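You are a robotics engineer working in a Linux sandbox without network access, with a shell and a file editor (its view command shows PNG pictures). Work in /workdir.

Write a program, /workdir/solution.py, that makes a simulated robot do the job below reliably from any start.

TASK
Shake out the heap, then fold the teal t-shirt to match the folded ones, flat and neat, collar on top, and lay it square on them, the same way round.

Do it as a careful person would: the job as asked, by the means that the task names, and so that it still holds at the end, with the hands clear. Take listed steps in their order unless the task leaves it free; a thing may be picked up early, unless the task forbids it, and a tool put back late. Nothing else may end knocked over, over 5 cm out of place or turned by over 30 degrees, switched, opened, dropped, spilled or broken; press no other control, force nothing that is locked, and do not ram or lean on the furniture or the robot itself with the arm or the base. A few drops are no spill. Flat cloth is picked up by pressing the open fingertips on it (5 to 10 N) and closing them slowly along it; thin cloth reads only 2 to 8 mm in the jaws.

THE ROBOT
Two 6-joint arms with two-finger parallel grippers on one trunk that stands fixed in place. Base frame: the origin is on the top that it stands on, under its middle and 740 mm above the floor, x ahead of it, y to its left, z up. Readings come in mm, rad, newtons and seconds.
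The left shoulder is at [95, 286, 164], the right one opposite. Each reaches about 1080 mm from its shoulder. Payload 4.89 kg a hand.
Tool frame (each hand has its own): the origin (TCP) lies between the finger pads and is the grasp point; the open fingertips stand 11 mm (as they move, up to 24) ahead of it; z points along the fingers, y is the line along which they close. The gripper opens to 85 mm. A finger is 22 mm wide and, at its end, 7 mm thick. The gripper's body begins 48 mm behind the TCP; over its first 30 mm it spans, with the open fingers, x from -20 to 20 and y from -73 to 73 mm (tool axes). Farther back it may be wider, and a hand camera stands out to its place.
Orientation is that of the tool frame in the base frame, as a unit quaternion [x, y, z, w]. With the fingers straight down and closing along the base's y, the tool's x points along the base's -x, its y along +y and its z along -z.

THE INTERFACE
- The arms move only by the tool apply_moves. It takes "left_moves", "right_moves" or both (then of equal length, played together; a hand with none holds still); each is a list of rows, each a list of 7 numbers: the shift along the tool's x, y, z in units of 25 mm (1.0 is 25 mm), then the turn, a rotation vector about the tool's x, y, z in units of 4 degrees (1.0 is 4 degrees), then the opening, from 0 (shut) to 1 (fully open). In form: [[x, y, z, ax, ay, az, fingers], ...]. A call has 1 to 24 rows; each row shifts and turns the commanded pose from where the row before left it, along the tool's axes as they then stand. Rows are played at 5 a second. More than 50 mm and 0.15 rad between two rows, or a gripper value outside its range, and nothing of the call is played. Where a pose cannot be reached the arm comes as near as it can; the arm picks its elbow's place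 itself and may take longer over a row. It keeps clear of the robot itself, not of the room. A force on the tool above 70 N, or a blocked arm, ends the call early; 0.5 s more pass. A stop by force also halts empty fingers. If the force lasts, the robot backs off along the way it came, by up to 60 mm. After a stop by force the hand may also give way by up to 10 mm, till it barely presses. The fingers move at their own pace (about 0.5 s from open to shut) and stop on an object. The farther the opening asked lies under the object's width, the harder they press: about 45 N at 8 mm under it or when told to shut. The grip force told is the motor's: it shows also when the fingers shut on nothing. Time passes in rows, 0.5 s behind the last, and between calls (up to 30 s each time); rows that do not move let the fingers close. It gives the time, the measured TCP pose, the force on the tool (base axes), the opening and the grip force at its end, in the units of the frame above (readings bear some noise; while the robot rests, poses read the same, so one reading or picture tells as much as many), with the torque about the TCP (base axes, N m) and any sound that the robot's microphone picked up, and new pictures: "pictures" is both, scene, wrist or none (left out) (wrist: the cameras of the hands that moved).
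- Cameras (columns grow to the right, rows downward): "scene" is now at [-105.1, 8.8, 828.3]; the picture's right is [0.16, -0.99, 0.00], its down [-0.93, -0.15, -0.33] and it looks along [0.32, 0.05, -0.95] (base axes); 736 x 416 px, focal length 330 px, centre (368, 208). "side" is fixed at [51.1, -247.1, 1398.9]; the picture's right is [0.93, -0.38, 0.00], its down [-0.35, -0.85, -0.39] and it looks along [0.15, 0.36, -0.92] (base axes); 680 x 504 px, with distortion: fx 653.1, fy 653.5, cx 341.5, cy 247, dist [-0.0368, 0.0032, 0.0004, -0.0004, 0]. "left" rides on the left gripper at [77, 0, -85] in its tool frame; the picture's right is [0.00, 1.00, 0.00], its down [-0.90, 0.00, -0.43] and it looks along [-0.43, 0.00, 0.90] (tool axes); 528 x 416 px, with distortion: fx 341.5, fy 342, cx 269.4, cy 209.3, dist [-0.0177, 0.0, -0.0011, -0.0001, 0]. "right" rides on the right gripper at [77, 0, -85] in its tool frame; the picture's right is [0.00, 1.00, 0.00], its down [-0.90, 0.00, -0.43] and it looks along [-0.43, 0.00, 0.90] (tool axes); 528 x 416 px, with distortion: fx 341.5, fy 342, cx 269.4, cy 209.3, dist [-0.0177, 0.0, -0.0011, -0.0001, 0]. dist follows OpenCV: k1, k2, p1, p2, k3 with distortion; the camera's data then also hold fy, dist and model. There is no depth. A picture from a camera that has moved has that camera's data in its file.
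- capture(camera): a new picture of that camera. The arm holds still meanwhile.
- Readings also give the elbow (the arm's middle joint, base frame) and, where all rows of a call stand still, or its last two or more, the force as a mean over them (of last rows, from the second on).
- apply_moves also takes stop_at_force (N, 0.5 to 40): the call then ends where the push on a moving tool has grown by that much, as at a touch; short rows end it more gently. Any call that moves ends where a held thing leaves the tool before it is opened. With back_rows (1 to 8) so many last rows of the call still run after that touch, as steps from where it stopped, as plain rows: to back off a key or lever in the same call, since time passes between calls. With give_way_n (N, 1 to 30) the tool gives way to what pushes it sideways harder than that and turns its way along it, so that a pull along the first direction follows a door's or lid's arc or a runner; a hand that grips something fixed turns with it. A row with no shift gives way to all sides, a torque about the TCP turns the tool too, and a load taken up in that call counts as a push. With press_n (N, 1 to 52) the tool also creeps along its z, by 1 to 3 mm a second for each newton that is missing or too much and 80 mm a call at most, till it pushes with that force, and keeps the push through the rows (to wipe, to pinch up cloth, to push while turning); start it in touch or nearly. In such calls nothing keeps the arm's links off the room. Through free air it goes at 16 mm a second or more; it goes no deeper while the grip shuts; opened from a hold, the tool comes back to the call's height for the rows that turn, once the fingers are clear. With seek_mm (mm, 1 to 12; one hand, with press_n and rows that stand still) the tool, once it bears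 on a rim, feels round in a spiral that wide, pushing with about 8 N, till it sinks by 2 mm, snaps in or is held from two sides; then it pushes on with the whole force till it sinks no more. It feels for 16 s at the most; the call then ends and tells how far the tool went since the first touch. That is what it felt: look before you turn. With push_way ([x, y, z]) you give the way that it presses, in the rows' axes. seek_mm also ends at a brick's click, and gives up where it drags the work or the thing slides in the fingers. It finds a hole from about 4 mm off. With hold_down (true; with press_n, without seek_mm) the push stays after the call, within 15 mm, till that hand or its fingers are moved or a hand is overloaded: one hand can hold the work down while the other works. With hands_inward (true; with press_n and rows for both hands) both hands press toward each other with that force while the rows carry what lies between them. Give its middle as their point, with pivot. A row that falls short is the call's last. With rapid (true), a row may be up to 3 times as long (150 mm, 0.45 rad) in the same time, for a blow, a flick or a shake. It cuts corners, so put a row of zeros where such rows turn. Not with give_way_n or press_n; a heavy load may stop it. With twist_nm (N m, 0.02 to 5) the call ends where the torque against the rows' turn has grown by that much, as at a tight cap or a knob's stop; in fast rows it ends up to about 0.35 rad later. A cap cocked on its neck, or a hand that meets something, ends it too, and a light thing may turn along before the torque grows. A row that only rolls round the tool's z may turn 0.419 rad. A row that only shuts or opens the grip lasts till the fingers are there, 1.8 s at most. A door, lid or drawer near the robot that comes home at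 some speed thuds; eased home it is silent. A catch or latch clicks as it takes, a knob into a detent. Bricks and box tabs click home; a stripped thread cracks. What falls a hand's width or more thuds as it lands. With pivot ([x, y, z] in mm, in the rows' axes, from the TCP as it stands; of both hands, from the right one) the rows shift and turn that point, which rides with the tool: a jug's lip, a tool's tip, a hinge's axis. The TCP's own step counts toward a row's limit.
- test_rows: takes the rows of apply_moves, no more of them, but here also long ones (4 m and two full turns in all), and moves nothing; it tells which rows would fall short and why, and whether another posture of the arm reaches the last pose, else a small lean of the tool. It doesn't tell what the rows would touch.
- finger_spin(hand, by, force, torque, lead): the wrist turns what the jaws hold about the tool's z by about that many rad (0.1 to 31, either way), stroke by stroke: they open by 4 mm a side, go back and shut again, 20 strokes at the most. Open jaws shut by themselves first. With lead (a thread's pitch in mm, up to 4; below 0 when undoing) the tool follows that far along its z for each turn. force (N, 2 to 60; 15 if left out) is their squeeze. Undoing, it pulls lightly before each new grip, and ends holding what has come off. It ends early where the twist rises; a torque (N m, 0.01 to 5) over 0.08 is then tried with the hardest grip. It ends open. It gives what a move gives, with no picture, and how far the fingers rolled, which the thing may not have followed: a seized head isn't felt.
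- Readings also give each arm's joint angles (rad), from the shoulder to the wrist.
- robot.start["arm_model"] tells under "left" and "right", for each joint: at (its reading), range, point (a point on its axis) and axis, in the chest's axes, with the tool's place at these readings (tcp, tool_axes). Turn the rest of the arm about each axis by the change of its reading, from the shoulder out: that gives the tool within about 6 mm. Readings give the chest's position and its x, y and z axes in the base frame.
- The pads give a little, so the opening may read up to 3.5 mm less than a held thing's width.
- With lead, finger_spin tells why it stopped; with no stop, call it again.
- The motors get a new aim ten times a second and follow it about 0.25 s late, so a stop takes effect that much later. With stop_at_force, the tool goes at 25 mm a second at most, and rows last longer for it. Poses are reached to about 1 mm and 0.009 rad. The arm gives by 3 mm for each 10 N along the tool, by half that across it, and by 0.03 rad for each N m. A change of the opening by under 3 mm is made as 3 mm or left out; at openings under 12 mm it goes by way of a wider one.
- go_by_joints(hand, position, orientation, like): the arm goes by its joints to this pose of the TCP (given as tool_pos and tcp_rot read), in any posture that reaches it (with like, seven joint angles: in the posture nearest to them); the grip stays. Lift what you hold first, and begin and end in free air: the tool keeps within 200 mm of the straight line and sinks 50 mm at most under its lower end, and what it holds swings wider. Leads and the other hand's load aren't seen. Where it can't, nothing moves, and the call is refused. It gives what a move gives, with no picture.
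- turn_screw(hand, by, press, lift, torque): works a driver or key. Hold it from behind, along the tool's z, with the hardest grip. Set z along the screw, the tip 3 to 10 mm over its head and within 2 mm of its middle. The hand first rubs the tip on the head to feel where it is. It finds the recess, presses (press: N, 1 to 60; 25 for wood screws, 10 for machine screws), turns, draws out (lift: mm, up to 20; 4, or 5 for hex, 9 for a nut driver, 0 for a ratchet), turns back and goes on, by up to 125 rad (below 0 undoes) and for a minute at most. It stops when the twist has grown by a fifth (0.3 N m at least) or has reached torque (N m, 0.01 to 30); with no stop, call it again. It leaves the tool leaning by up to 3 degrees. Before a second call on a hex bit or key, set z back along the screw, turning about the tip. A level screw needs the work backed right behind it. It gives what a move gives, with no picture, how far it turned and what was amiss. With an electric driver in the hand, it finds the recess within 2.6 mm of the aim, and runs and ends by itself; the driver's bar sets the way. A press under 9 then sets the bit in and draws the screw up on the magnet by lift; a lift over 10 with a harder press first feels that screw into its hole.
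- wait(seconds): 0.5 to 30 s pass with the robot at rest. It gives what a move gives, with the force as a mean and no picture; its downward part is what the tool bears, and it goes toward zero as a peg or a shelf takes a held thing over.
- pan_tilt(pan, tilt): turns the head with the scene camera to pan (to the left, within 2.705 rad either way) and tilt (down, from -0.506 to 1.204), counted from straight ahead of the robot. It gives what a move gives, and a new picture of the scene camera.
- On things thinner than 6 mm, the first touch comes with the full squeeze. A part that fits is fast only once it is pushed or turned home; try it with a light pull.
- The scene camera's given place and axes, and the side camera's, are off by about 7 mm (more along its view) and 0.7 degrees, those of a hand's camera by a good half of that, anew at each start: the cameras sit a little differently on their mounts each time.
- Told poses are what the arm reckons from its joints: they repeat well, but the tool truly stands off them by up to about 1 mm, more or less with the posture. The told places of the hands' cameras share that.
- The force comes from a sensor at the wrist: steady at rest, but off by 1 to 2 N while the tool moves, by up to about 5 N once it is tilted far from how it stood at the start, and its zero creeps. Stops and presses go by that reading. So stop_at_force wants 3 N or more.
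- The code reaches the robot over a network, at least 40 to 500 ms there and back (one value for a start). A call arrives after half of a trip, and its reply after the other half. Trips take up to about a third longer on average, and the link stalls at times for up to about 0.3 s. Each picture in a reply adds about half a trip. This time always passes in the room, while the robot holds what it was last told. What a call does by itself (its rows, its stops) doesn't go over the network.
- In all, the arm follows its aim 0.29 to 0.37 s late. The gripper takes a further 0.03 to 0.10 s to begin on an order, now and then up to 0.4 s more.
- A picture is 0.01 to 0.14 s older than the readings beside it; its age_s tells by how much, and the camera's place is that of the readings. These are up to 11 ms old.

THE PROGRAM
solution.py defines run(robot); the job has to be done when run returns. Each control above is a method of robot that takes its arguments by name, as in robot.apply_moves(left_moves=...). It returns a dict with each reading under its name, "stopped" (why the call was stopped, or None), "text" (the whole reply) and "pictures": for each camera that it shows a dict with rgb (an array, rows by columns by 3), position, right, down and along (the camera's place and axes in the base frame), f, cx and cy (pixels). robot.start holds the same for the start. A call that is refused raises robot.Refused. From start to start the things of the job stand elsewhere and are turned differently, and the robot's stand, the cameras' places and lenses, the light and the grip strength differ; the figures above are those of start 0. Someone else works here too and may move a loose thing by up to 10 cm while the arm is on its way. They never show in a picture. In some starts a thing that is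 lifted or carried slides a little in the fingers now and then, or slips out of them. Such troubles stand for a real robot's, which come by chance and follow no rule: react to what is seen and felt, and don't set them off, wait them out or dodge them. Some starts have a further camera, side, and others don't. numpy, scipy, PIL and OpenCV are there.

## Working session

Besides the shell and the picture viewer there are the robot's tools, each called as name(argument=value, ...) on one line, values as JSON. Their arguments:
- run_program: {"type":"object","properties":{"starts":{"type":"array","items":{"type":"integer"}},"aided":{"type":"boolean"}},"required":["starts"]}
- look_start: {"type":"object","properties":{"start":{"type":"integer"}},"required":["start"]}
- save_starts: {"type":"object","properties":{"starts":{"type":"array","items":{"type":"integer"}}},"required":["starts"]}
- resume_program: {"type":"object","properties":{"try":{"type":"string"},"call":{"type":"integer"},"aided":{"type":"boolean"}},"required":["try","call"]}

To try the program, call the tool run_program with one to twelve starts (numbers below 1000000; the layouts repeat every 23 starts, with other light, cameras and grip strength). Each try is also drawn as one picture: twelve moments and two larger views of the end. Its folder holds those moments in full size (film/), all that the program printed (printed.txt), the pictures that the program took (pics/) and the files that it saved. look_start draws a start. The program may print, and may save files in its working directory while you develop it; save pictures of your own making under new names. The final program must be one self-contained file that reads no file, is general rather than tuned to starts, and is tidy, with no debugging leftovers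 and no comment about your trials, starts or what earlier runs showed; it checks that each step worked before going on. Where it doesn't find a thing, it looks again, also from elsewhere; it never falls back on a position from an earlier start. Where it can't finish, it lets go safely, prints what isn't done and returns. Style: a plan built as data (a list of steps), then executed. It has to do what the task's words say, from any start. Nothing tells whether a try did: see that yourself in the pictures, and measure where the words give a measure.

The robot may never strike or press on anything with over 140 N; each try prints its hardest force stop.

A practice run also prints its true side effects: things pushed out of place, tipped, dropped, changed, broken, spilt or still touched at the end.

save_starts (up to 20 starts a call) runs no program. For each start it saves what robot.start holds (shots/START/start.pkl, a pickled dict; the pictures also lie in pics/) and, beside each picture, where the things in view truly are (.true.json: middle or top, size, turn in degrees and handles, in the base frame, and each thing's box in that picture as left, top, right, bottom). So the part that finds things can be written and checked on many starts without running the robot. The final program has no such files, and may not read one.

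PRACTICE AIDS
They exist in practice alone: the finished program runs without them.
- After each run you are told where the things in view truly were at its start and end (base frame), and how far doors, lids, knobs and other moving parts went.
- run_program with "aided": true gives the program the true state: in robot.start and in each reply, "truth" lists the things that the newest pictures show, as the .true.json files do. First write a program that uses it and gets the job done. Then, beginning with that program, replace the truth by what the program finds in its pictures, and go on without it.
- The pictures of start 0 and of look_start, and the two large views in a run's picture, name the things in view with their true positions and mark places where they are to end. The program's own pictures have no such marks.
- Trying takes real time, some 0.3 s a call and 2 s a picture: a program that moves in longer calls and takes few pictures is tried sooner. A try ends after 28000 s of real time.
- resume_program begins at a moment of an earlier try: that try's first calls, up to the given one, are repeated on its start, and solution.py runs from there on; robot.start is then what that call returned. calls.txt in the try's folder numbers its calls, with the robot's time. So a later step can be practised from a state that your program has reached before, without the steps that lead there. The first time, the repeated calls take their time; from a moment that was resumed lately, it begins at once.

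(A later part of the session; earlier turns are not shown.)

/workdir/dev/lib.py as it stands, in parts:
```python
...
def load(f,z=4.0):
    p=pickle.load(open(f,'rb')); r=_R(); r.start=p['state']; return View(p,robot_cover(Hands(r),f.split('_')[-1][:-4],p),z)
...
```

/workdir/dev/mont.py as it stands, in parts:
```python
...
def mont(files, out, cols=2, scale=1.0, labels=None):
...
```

View /workdir/dev/a.png

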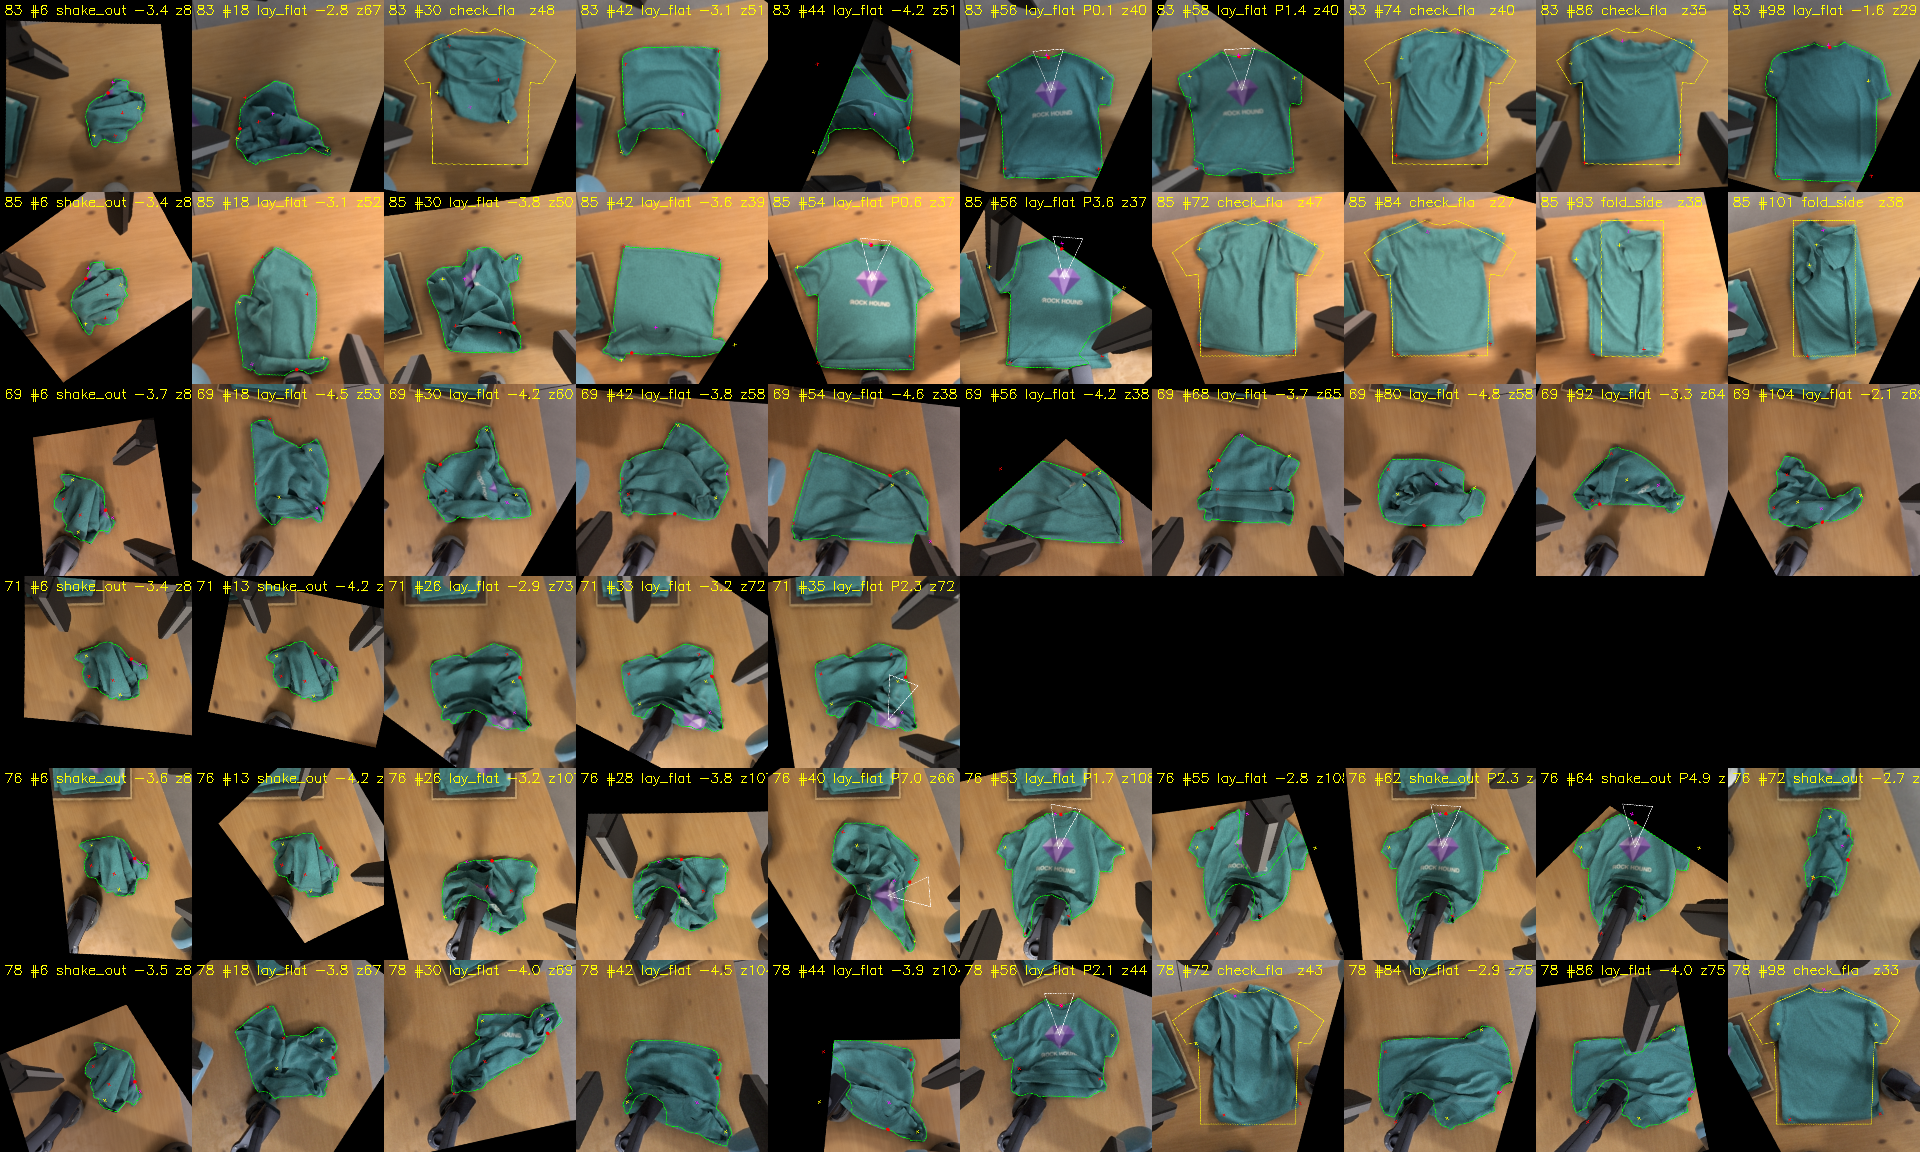

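```bash
cd /workdir; ROW=1 HALF=290 python3 dev/v2.py 6 1.08 'see<(check_flat|fold|stack)|check_stack' '016_start73' '016_start75' '016_start85' '016_start78'; grep -v "travel\|truth\|grip<" runs/016_start73/log.txt | sed -n '28,62p' | cut -c1-200;  grep -v "travel\|truth\|grip<" runs/016_start75/log.txt | sed -n '36,62p' | cut -c1-200
```

```text
#32 t=86.1 real=514 cpu=15 right look<see<lay_flat
     find_neck [ 466. -121.] misfit 0.1 print True
     plan_shoulders (['left'], True)
#34 t=93.6 real=553 cpu=16  pinch<lay_flat | l [396, -241, 6] F[-0.4, 0.4, -0.2] w42.0
#35 t=95.7 real=565 cpu=16  pinch<lay_flat | l [396, -242, 4] F[0.1, 1.9, 6.0] w2.8
#36 t=99.1 real=591 cpu=16  lay_flat | l [309, 68, 126] F[-0.3, -0.3, -0.3] w2.8
#38 t=104.4 real=625 cpu=16  pinch<lay_flat | r [473, 19, 6] F[-0.5, -0.1, 0.8] w42.4
#39 t=106.9 real=643 cpu=16  pinch<lay_flat | r [473, 19, 5] F[-1.3, -0.3, 6.3] w2.8
#40 t=111.6 real=682 cpu=16  hang<lay_flat | l [325, 56, 519] F[-0.3, -0.2, -1.0] w2.8 | r [282, -190, 517] F[-0.7, -0.1, -0.2] w2.8
#41 t=113.9 real=698 cpu=16  hang<lay_flat | l [330, 83, 520] F[0.1, -2.4, -0.7] w2.8 | r [276, -216, 519] F[-0.6, 2.4, 0.3] w2.8 STOP stopped in row 4 (left hand): the force on the tool changed by as
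#42 t=117.2 real=723 cpu=16  hang<lay_flat | l [328, 73, 521] F[0.4, -0.9, -1.0] w2.8 | r [278, -207, 518] F[-0.5, 1.1, -0.1] w2.8
     hang 152
#43 t=119.7 real=740 cpu=16  lay<lay_flat | l [113, 118, 465] F[0.9, -1.8, -0.5] w2.8 | r [63, -176, 465] F[-0.5, 2.3, -0.1] w2.8
#44 t=123.3 real=771 cpu=16  put<lay<lay_flat | l [550, 42, 12] F[-0.5, -1.4, -0.4] w2.8 | r [500, -253, 14] F[-1.3, 0.5, 1.8] w2.8
#46 t=125.8 real=788 cpu=16  put<lay<lay_flat | l [576, 35, 79] F[0.3, 0.6, -1.2] w33.6 | r [526, -258, 79] F[-0.7, -2.0, 1.2] w34.0
#48 t=128.4 real=793 cpu=16 right look<see<check_flat
     flatness [7.58, 473.24, 0.0, 0.34]
#50 t=135.2 real=802 cpu=17  pinch<fold_side | l [375, -285, 6] F[-1.5, 0.6, 4.8] w42.0 | r [117, -209, 7] F[-1.2, -2.0, 4.5] w41.6
#51 t=137.4 real=822 cpu=17  pinch<fold_side | l [376, -286, 8] F[0.7, 1.5, 8.8] w3.2 | r [118, -208, 9] F[-0.2, 0.4, 9.1] w2.8
#52 t=140.3 real=849 cpu=17  put<fold_side | l [409, -112, 12] F[0.8, -0.6, -0.2] w3.2 | r [141, -83, 14] F[0.6, -0.7, 1.0] w2.8
#54 t=142.9 real=875 cpu=17  put<fold_side | l [415, -87, 80] F[1.0, -0.4, -1.7] w34.4 | r [148, -59, 80] F[0.3, -0.3, 0.0] w34.0
#56 t=145.4 real=882 cpu=17 right look<see<fold_side
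#58 t=151.3 real=894 cpu=17  pinch<fold_side | l [180, 90, 6] F[0.3, 0.0, 0.3] w42.0 | r [524, 85, 6] F[-0.3, 0.3, 0.8] w41.6
#59 t=152.9 real=909 cpu=17  pinch<fold_side | l [180, 89, 5] F[0.4, -1.0, 7.9] w2.8 | r [525, 85, 5] F[-1.1, -0.9, 6.0] w3.6
#60 t=156.7 real=945 cpu=17  put<fold_side | l [163, 12, 13] F[-0.5, 1.4, 0.5] w2.8 | r [486, -112, 15] F[-0.3, 0.5, 1.3] w3.6
#62 t=159.6 real=965 cpu=17  put<fold_side | l [160, -14, 81] F[-1.0, 0.6, -0.7] w34.0 | r [483, -137, 80] F[-0.4, 0.2, 0.6] w34.4
#64 t=161.7 real=971 cpu=18 left look<see<fold_side
#66 t=166.7 real=977 cpu=18  pinch<fold_half | l [131, 39, 6] F[0.3, 0.1, 0.1] w41.6 | r [107, -95, 6] F[-0.7, 0.1, 2.0] w42.0
#67 t=169.0 real=999 cpu=18  pinch<fold_half | l [131, 38, 6] F[2.0, -1.3, 13.1] w1.2 | r [108, -94, 7] F[1.8, -0.9, 7.8] w2.4
#68 t=172.5 real=1040 cpu=18  put<fold_half | l [442, -19, 123] F[0.2, 0.1, -1.2] w0.0 | r [417, -152, 122] F[-0.2, -0.8, 1.9] w2.0 STOP stopped in row 13 (left hand): the held thing left the tool; th
!! fold it in half: stopped in row 13 (left hand): the held thing left the tool; the commanded pose is now the measured one
#70 t=174.9 real=1055 cpu=18  shift<let_go | l [442, -19, 150] F[0.7, -0.1, -1.3] w42.8 | r [416, -152, 150] F[-0.4, -1.2, 0.8] w42.0
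#72 t=177.5 real=1058 cpu=18 left look<see<fold_half
!! fold it in half: the hem is not where it should be
#74 t=182.2 real=1070 cpu=19  pinch<shake_out | l [302, 3, 9] F[0.8, 0.3, 6.3] w42.8 | r [279, -173, 8] F[-1.1, -0.3, 6.8] w42.0
#36 t=111.4 real=673 cpu=27  hang<shake_out | l [485, 225, 517] F[-1.0, -0.7, -0.8] w1.6 | r [485, -130, 518] F[-0.8, -0.2, -0.9] w1.9
     hang 187
#37 t=113.5 real=684 cpu=27  lay<shake_out | l [594, 225, 519] F[-0.8, -1.0, -0.7] w1.6 | r [594, -133, 519] F[-0.9, 0.8, -0.5] w1.9
#38 t=118.1 real=718 cpu=27  put<lay<shake_out | l [285, 179, 20] F[-0.7, 0.3, 0.1] w1.6 | r [284, -84, 21] F[-0.6, -0.2, 0.4] w1.9
#40 t=120.9 real=740 cpu=27  put<lay<shake_out | l [259, 176, 85] F[-0.8, -0.2, -0.4] w33.5 | r [259, -84, 84] F[-0.6, -0.7, -0.4] w34.1
#42 t=123.9 real=744 cpu=27 left look<see<lay_flat
     find_neck [610.  55.] misfit 2.7 print False
     plan_shoulders (None, True)
#44 t=128.3 real=750 cpu=27  pinch<lay_flat | l [569, 193, 7] F[0.0, -0.2, 0.4] w41.5 | r [570, -82, 6] F[-0.7, 0.3, 0.5] w41.9
#45 t=130.6 real=766 cpu=27  pinch<lay_flat | l [569, 192, 4] F[-1.5, -0.1, 7.6] w2.5 | r [571, -82, 5] F[-1.3, -0.4, 7.2] w3.7
#46 t=133.5 real=796 cpu=27  hang<lay_flat | l [222, 268, 518] F[-0.6, -0.2, -1.0] w2.5 | r [362, 67, 517] F[0.1, -0.5, -1.2] w3.7
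#47 t=135.8 real=811 cpu=27  hang<lay_flat | l [205, 289, 519] F[1.0, -1.5, -0.4] w2.5 | r [377, 44, 519] F[-1.4, 0.5, -1.0] w3.7 STOP stopped in row 4 (right hand): the force on the tool changed by a
#48 t=139.8 real=841 cpu=27  hang<lay_flat | l [211, 282, 519] F[-0.1, -0.2, -0.2] w2.5 | r [372, 52, 519] F[-0.5, -0.3, -0.5] w3.7
     hang 150
#49 t=142.3 real=857 cpu=27  lay<lay_flat | l [29, 163, 465] F[0.5, -1.0, -1.0] w2.5 | r [197, -77, 465] F[-0.8, 0.8, -0.8] w3.7
#50 t=146.0 real=888 cpu=27  put<lay<lay_flat | l [392, 418, 13] F[-0.8, 0.3, -0.1] w2.5 | r [562, 176, 14] F[-0.9, 1.9, 0.1] w3.7
#52 t=148.6 real=916 cpu=27  put<lay<lay_flat | l [415, 433, 79] F[-1.6, 1.5, -0.2] w34.4 | r [583, 192, 80] F[-0.2, 0.1, -0.3] w34.4
#54 t=151.7 real=922 cpu=27 left look<see<check_flat
     flatness [10.26, 472.88, 0.0, 0.29]
#56 t=157.0 real=937 cpu=28  pinch<fold_side | l [500, 51, 7] F[0.2, -0.3, 0.3] w42.5 | r [290, -71, 6] F[-0.7, 0.0, 0.4] w41.9
#57 t=159.3 real=961 cpu=28  pinch<fold_side | l [500, 51, 5] F[-1.2, 1.2, 8.2] w3.1 | r [291, -71, 4] F[-2.9, -0.6, 13.4] w2.5
#58 t=162.0 real=989 cpu=28  put<fold_side | l [397, 196, 13] F[-1.7, 0.1, -0.9] w3.1 | r [210, 41, 13] F[0.2, 0.1, 0.8] w2.5
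#60 t=164.5 real=1007 cpu=28  put<fold_side | l [384, 217, 80] F[-1.8, 0.4, -1.3] w34.1 | r [197, 62, 81] F[0.2, 0.4, 0.1] w34.4
#62 t=167.3 real=1013 cpu=28 left look<see<fold_side
#64 t=172.5 real=1022 cpu=29  pinch<fold_side | l [98, 175, 6] F[1.3, -0.4, 1.1] w41.5 | r [333, 434, 6] F[-0.4, -0.3, 0.9] w42.5
#65 t=174.6 real=1042 cpu=29  pinch<fold_side | l [99, 175, 7] F[1.5, -0.7, 3.6] w3.1 | r [333, 433, 5] F[0.9, -2.0, 7.9] w4.3
#66 t=178.0 real=1078 cpu=29  put<fold_side | l [122, 137, 14] F[3.1, 1.4, 1.8] w3.1 | r [457, 234, 13] F[-1.7, -0.4, 0.2] w4.0
```

View /workdir/dev/a.png

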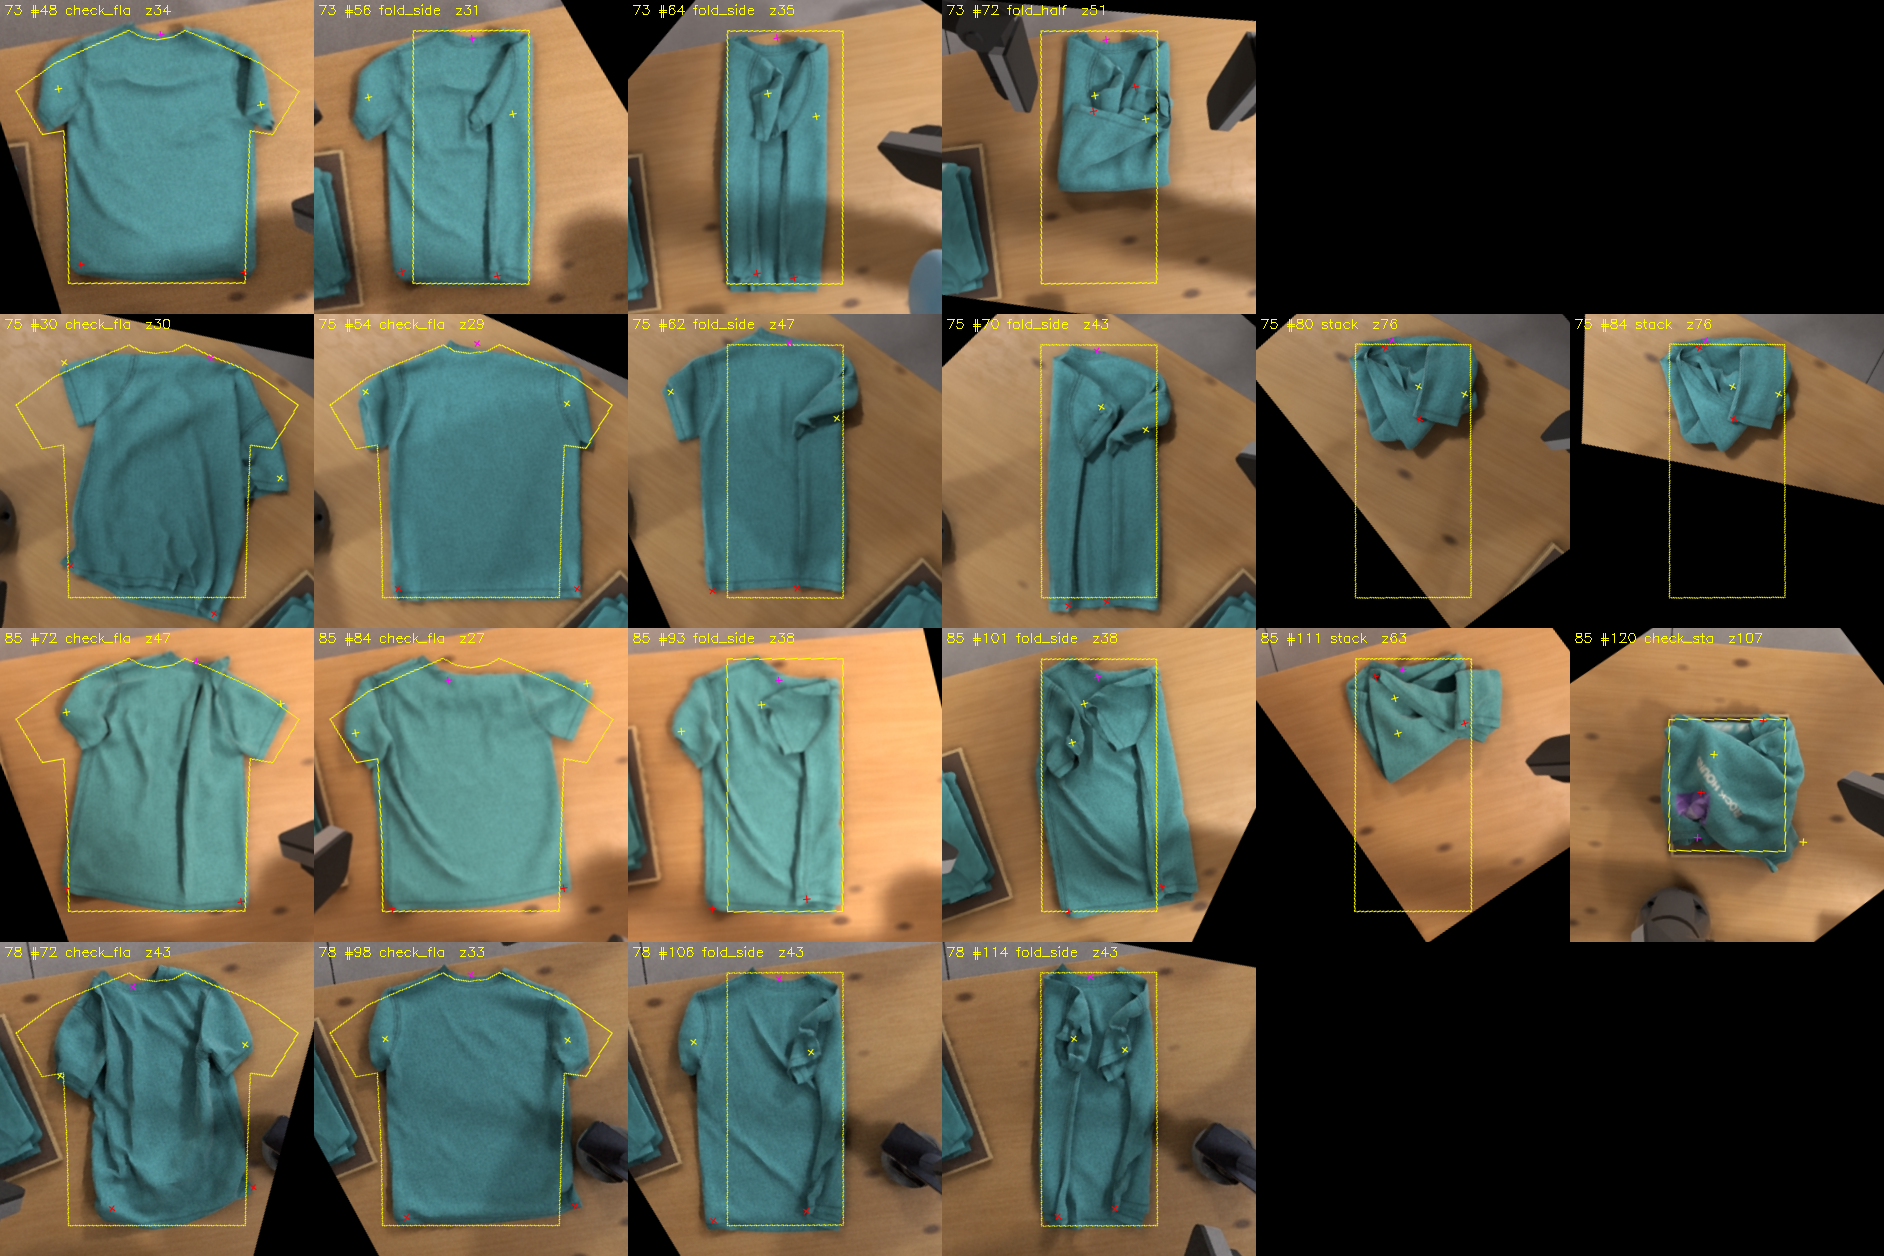

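```bash
cd /workdir; ls runs | awk -F_ '{a[$1]=a[$1]" "$2} END{for(k in a) print k":"a[k]}' | sed 's/start//g' | sort; wc -l dev/x_fold.py dev/e*.py; cat dev/x_fold.py | head -120
```

```text
003: 11
004: 11 17 6
005: 11 12 14 16 18 20 21 4
006: 11 12 14 18 4
007: 11 12 14 18 4
008: 11 12 14 18 20 4
009: 11 12 14 18 20 27 34 35 37 4 41 43
010: 37
011: 20
012: 11 12 14 20 34 35 37 4 43 57 58 60
013: 11 12 14 16 18 20
014: 0 1 10 15 17 18 19 2 22 5 6 7
015: 0 1 11 12 13 18 19 2 3 4 6 7
016: 69 70 71 73 74 75 76 78 80 81 83 85
   59 dev/x_fold.py
   15 dev/e1.py
    8 dev/e10.py
   38 dev/e2.py
   39 dev/e3.py
   53 dev/e4.py
   55 dev/e5.py
   23 dev/e6.py
    6 dev/e7.py
   19 dev/e8.py
   37 dev/e9.py
  352 total
BODY = np.vstack([resampled(np.array([[30, 171], [-234, 164], [-234, -164], [30, -171.]]), 12),
                  resampled(np.vstack([HALF_EDGE[4:0:-1], HALF_EDGE[:5] * [1, -1]]), 12)])
def take(A, ways, w=42, press=7, hands=None):
    cost, poses = plan_ways(ways, hands=hands); log("cost", cost, poses and list(poses))
    if poses is None: raise Trouble("no plan")
    goals = dict(ASIDE); goals.update({h: (p[0][0] + 50 * UP, p[0][1]) for h, p in poses.items()})
    A.travel(goals, opening={h: w / 85 for h in poses})
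    A.go({h: [p[0]] for h, p in poses.items()})
    A.send({h: [[0] * 6 + [w / 85]] * 2 + [[0] * 7] for h in poses}, press_n=press)
    return {h: p[1:] for h, p in poses.items()}
def over(start, end, yaw, z1, lean, hs=0.36, z0=6):
    d = unit(end - start); L = norm(end - start)
    return [(at(start, z0), yaw, (0, 0))] + [(at(start + d * L * u, z), yaw, -d * lean * l) for u, z, l in
            ((0.17, 0.7 * hs * L + 6, -0.2), (0.5, hs * L + 6, 0.2), (0.8, 0.6 * hs * L + z1, 0.7), (1.0, z1, 1.0))]
def leave(way, d, rel):
    tip, yaw, lean = way[-1]
    if rel == 0: return way + [(tip + at(d * 2, 0), yaw, lean), (tip + at(d * 25, 65), yaw, lean)]
    return way + [(tip + at(d * 24, 0), yaw, lean), (tip + at(d * 24, 70), yaw, lean)]
def letgo(A, poses, rel, w=0.4):
    A.go({h: [p[-2]] for h, p in poses.items()}, opening={h: w for h in poses}, speed=50)
    A.go({h: [p[-1]] for h, p in poses.items()})
def side_fold(A, F, L, sg, rel, half=104):
    P = F.local(L) * [1, sg]
    hem = P[np.argmax(P @ [-1, 1])]; edge = P[(abs(P[:, 0] - hem[0] - 25) < 12) & (P[:, 1] > 0), 1].mean()
    ax = unit([-0.52, 0.85]); S = P[(P[:, 0] > -20) & (P[:, 1] > 0)]; end = S[S @ ax > (S @ ax).max() - 18].mean(0)
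    grips = [end - [0, 14], np.array([hem[0] + 22, edge - 8])]; log("grips", grips)
    short = 8 if rel == 0 else 16
    ways = [over(F(g * [1, sg]), F([g[0], sg * (2 * half - g[1] + short)]), F.angle, 16 if rel == 0 else 12, 0.6 if rel == 0 else 0.0) for g in grips]
    poses = take(A, [leave(w, -sg * F.axes[1], rel) for w in ways]); A.go({h: p[:-2] for h, p in poses.items()}, speed=140); letgo(A, poses, rel)
def half_fold(A, F, L, rel):
    P = F.local(L); top = P[:, 0].max(); ways = []
    for sg in (1, -1):
        Q = P * [1, sg]; side = Q[(Q[:, 1] > 0) & (abs(Q[:, 0] + 190) < 25), 1].mean(); hem = Q[(abs(Q[:, 1] - side + 30) < 12) & (Q[:, 0] < 0), 0].mean()
        g = np.array([hem + 9, sg * (side - 24)]); log("hem", g, top)
        ways.append(over(F(g), F([top - 35, g[1]]), F.angle + np.pi / 2, 26 if rel == 0 else 22, 0.6 if rel == 0 else 0.0))
    poses = take(A, [leave(w, F.axes[0], rel) for w in ways]); A.go({h: p[:-2] for h, p in poses.items()}, speed=160); letgo(A, poses, rel)
def transfer(A, F, L, G, two, rel, w=60):
    P = F.local(L); mid = (P[:, 1].max() + P[:, 1].min()) / 2; ways = []
    turn = wrap(G.angle - F.angle); M = Frame(G.origin, G.angle)
    for s in ((80, -80) if two else (0,)):
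        fold = P[(abs(P[:, 1] - mid - s) < 15) & (P[:, 0] < 110), 0].mean(); g = F([fold + 14, mid + s]); y0 = F.angle + np.pi / 2; y1 = y0 + turn; d = G.axes[0]
        lean = 0.6 if rel == 0 else 0.0; e = 122 - (8 if rel == 0 else 16)
        ways.append([(at(g, 22), y0, (0, 0)), (at(g + 60 * F.axes[0], 170), y0, (0, 0)), (at(g + 110 * F.axes[0], 340), y0, (0, 0)),
                     (at(G([-150, s]), 330), y1, (0, 0)), (at(G([-120, s]), 280), y1, (0, 0)), (at(G([-30, s]), 190), y1, -d * lean * 0.3), (at(G([60, s]), 110), y1, -d * lean * 0.7), (at(G([e, s]), 68), y1, -d * lean)])
    poses = take(A, [leave(y, G.axes[0], rel) for y in ways], w=w)
    A.go({h: p[:3] for h, p in poses.items()}, speed=180); corners(A, 0.85)
    A.go({h: p[3:-2] for h, p in poses.items()}, speed=120); letgo(A, poses, rel, 0.6)
def fold_all(A, c, rel, two, pile):
    v, m = look(A, c); F, miss = fit_edge(depth_in(m), BODY, Frame(c, 0)); log("fit", F.origin, F.angle, np.abs(miss).mean())
    side_fold(A, F, outline(m), -1, rel)
    side_fold(A, F, outline(m), 1, rel)
    v, m = look(A, F.origin, 260, 180, 8)
    half_fold(A, F, outline(m), rel)
    v, m = look(A, F([117, 0]), 160, 160, 12)
    transfer(A, F, outline(m), pile, two, rel)
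    look(A, pile.origin, 170, 170, 65)
PILES = {0: (539.0, 343.0, 25.0), 1: (312.0, 255.0, 102.0), 2: (428.0, 330.0, 32.0), 3: (432.0, 304.0, 36.0), 4: (279.0, 285.0, 88.0), 5: (193.0, 215.0, 87.0), 6: (168.0, -214.0, -101.0), 7: (459.0, 195.0, 27.0), 8: (516.0, 322.0, 38.0), 9: (521.0, 280.0, 58.0), 10: (334.0, 252.0, 72.0), 11: (391.0, 395.0, 98.0), 12: (320.0, 317.0, 77.0), 13: (359.0, 317.0, 79.0), 14: (311.0, 369.0, 66.0), 15: (435.0, 225.0, 52.0), 16: (356.0, 333.0, 96.0), 17: (433.0, 185.0, 43.0), 18: (310.0, 472.0, 111.0), 19: (483.0, 198.0, 49.0), 20: (370.0, 362.0, 115.0), 21: (345.0, 370.0, 66.0), 22: (182.0, -212.0, -98.0)}
def true_pile():
    x, y, yaw = PILES[START % 23]; return Frame((x, y), D(yaw - 90))
```

```bash
cd /workdir; cat dev/e9.py; ls runs/012_start14 runs/012_start11 | head -50; cat dev/mont.py; python3 - <<'E'
exec(open('/workdir/dev/lib.py').read())
import os
ims=[];labs=[]
for d in sorted(glob.glob('/workdir/runs/012_*')):
    fs=sorted(glob.glob(d+'/p[0-9]*.pkl'))[-4:]
    for f in fs:
        p=pickle.load(open(f,'rb')); im=p['rgb'][...,::-1].copy(); ims.append(cv2.resize(im,(264*9//10,208*9//10),interpolation=cv2.INTER_AREA)); labs.append(d[-7:]+os.path.basename(f)[:4])
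    for k in range(4-len(fs)): ims.append(np.zeros((9,9,3),np.uint8)); labs.append('')
mont(ims,'/workdir/dev/a.png',8,1,labs)
E
```

```text
import os, re
START = int(re.findall(r"start(\d+)", os.getcwd())[0])
def rooms(q):
    L = {h: forward(h, np.nan_to_num(q[h]))[2] for h in HANDS}
    between = gap(L["left"], L["right"])
    own = np.minimum(own_room("left", q["left"]), own_room("right", q["right"]))
    return between, own
def run(robot):
    A = Eyes(robot); rng = np.random.default_rng(START); out = []; t0 = _time.time()
    while _time.time() - t0 < 330:
        n = 3000; P = {}; R = {}; q = {}; P0 = {}; q0 = {}; kind = len(out) % 2
        for h in HANDS:
            P[h] = rng.uniform([20, -450, 150], [600, 450, 420], (n, 3))
            le = heading(rng.uniform(-4, 4, n)).T * rng.uniform(0, 1.0, (n, 1))
            R[h] = spin(np.stack([le[:, 1], -le[:, 0], 0 * le[:, 0]], 1)) @ spin(UP * rng.uniform(-3.2, 3.2, (n, 1))) @ np.diag([-1., 1, -1])
            P0[h] = P[h] + 110 * unit(rng.normal(size=(n, 3))); P0[h][:, 2] = np.maximum(P0[h][:, 2], 150)
            q[h] = inverse(h, P[h], R[h]); q0[h] = inverse(h, P0[h], R[h])
        b, o = rooms(q); b0, o0 = rooms(q0)
        ok = (b0 > 55) & (o0 > 40) & ((b > -10) & (b < 45) & (o > 40) if kind else (o > -15) & (o < 30) & (b > 70))
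        for k in np.flatnonzero(ok)[:1]:
            try: A.travel({h: (P0[h][k], R[h][k]) for h in HANDS}, floor=150, opening={h: [0, 0.5][rng.integers(2)] for h in HANDS})
            except Trouble as e:
                if "stopped" in str(e): out.append(dict(kind="travel", text=A.now["text"], stopped=A.now["stopped"], q={h: A.joints(h) for h in HANDS}))
                if "stopped" in str(e) or rng.random() < 0.2:
                    for h in HANDS:
                        try: A.call("go_by_joints", hand=h, position=REST[h][0].tolist(), orientation=[0, 1, 0, 0])
                        except robot.Refused: pass
                continue
            err0 = {h: norm(A.place(h) - P0[h][k]) for h in HANDS}; text0 = A.now["text"]; s0 = {h: A.joints(h) for h in HANDS}
            rows = {h: [list(A.axes(h).T @ (P[h][k] - A.place(h)) / 25 / 10) + [0, 0, 0, A.opening[h]]] * 10 for h in HANDS}
            t = robot.test_rows(**{h + "_moves": rows[h] for h in HANDS})
            A.send(rows)
            out.append(dict(kind=kind, s0=s0, goal={h: q[h][k] for h in HANDS}, q={h: A.joints(h) for h in HANDS}, err={h: norm(A.place(h) - P[h][k]) for h in HANDS}, err0=err0,
                            test=t["text"], keys=list(t), text=A.now["text"], text0=text0, stopped=A.now["stopped"], w={h: A.width(h) for h in HANDS}, b=b[k], o=o[k]))
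            _pickle.dump(out, open("probe.pk", "wb"))
            A.send({h: [list(A.axes(h).T @ (P0[h][k] - A.place(h)) / 25 / 4) + [0, 0, 0, A.opening[h]]] * 4 for h in HANDS})
    print(len(out))
runs/012_start11:
calls.txt
film
film.png
log.txt
p005_scene.pkl
p007_scene.pkl
p014_scene.pkl
p016_scene.pkl
p025_left.pkl
p036_left.pkl
p050_left.pkl
p058_right.pkl
p064_scene.pkl
p070_left.pkl
pics
printed.txt
solution.py

runs/012_start14:
calls.txt
film
film.png
log.txt
p005_scene.pkl
p007_scene.pkl
p014_scene.pkl
p016_scene.pkl
p025_right.pkl
p036_right.pkl
p050_right.pkl
p058_right.pkl
p064_scene.pkl
p070_left.pkl
pics
printed.txt
solution.py
import sys, cv2, numpy as np
def mont(files, out, cols=2, scale=1.0, labels=None):
    ims=[cv2.imread(f) if isinstance(f,str) else f for f in files]
    ims=[cv2.resize(i,None,fx=scale,fy=scale,interpolation=cv2.INTER_AREA if scale<1 else cv2.INTER_CUBIC) for i in ims]
    h=max(i.shape[0] for i in ims); w=max(i.shape[1] for i in ims)
    rows=(len(ims)+cols-1)//cols
    M=np.zeros((rows*h,cols*w,3),np.uint8)
    for k,i in enumerate(ims):
        r,c=divmod(k,cols); M[r*h:r*h+i.shape[0],c*w:c*w+i.shape[1]]=i
        lab=labels[k] if labels else (files[k][-32:] if isinstance(files[k],str) else str(k))
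        cv2.putText(M,lab,(c*w+4,r*h+14),cv2.FONT_HERSHEY_SIMPLEX,0.45,(0,255,255),1)
    cv2.imwrite(out,M)
if __name__=='__main__':
    mont(sys.argv[4:],sys.argv[1],int(sys.argv[2]),float(sys.argv[3]))
```

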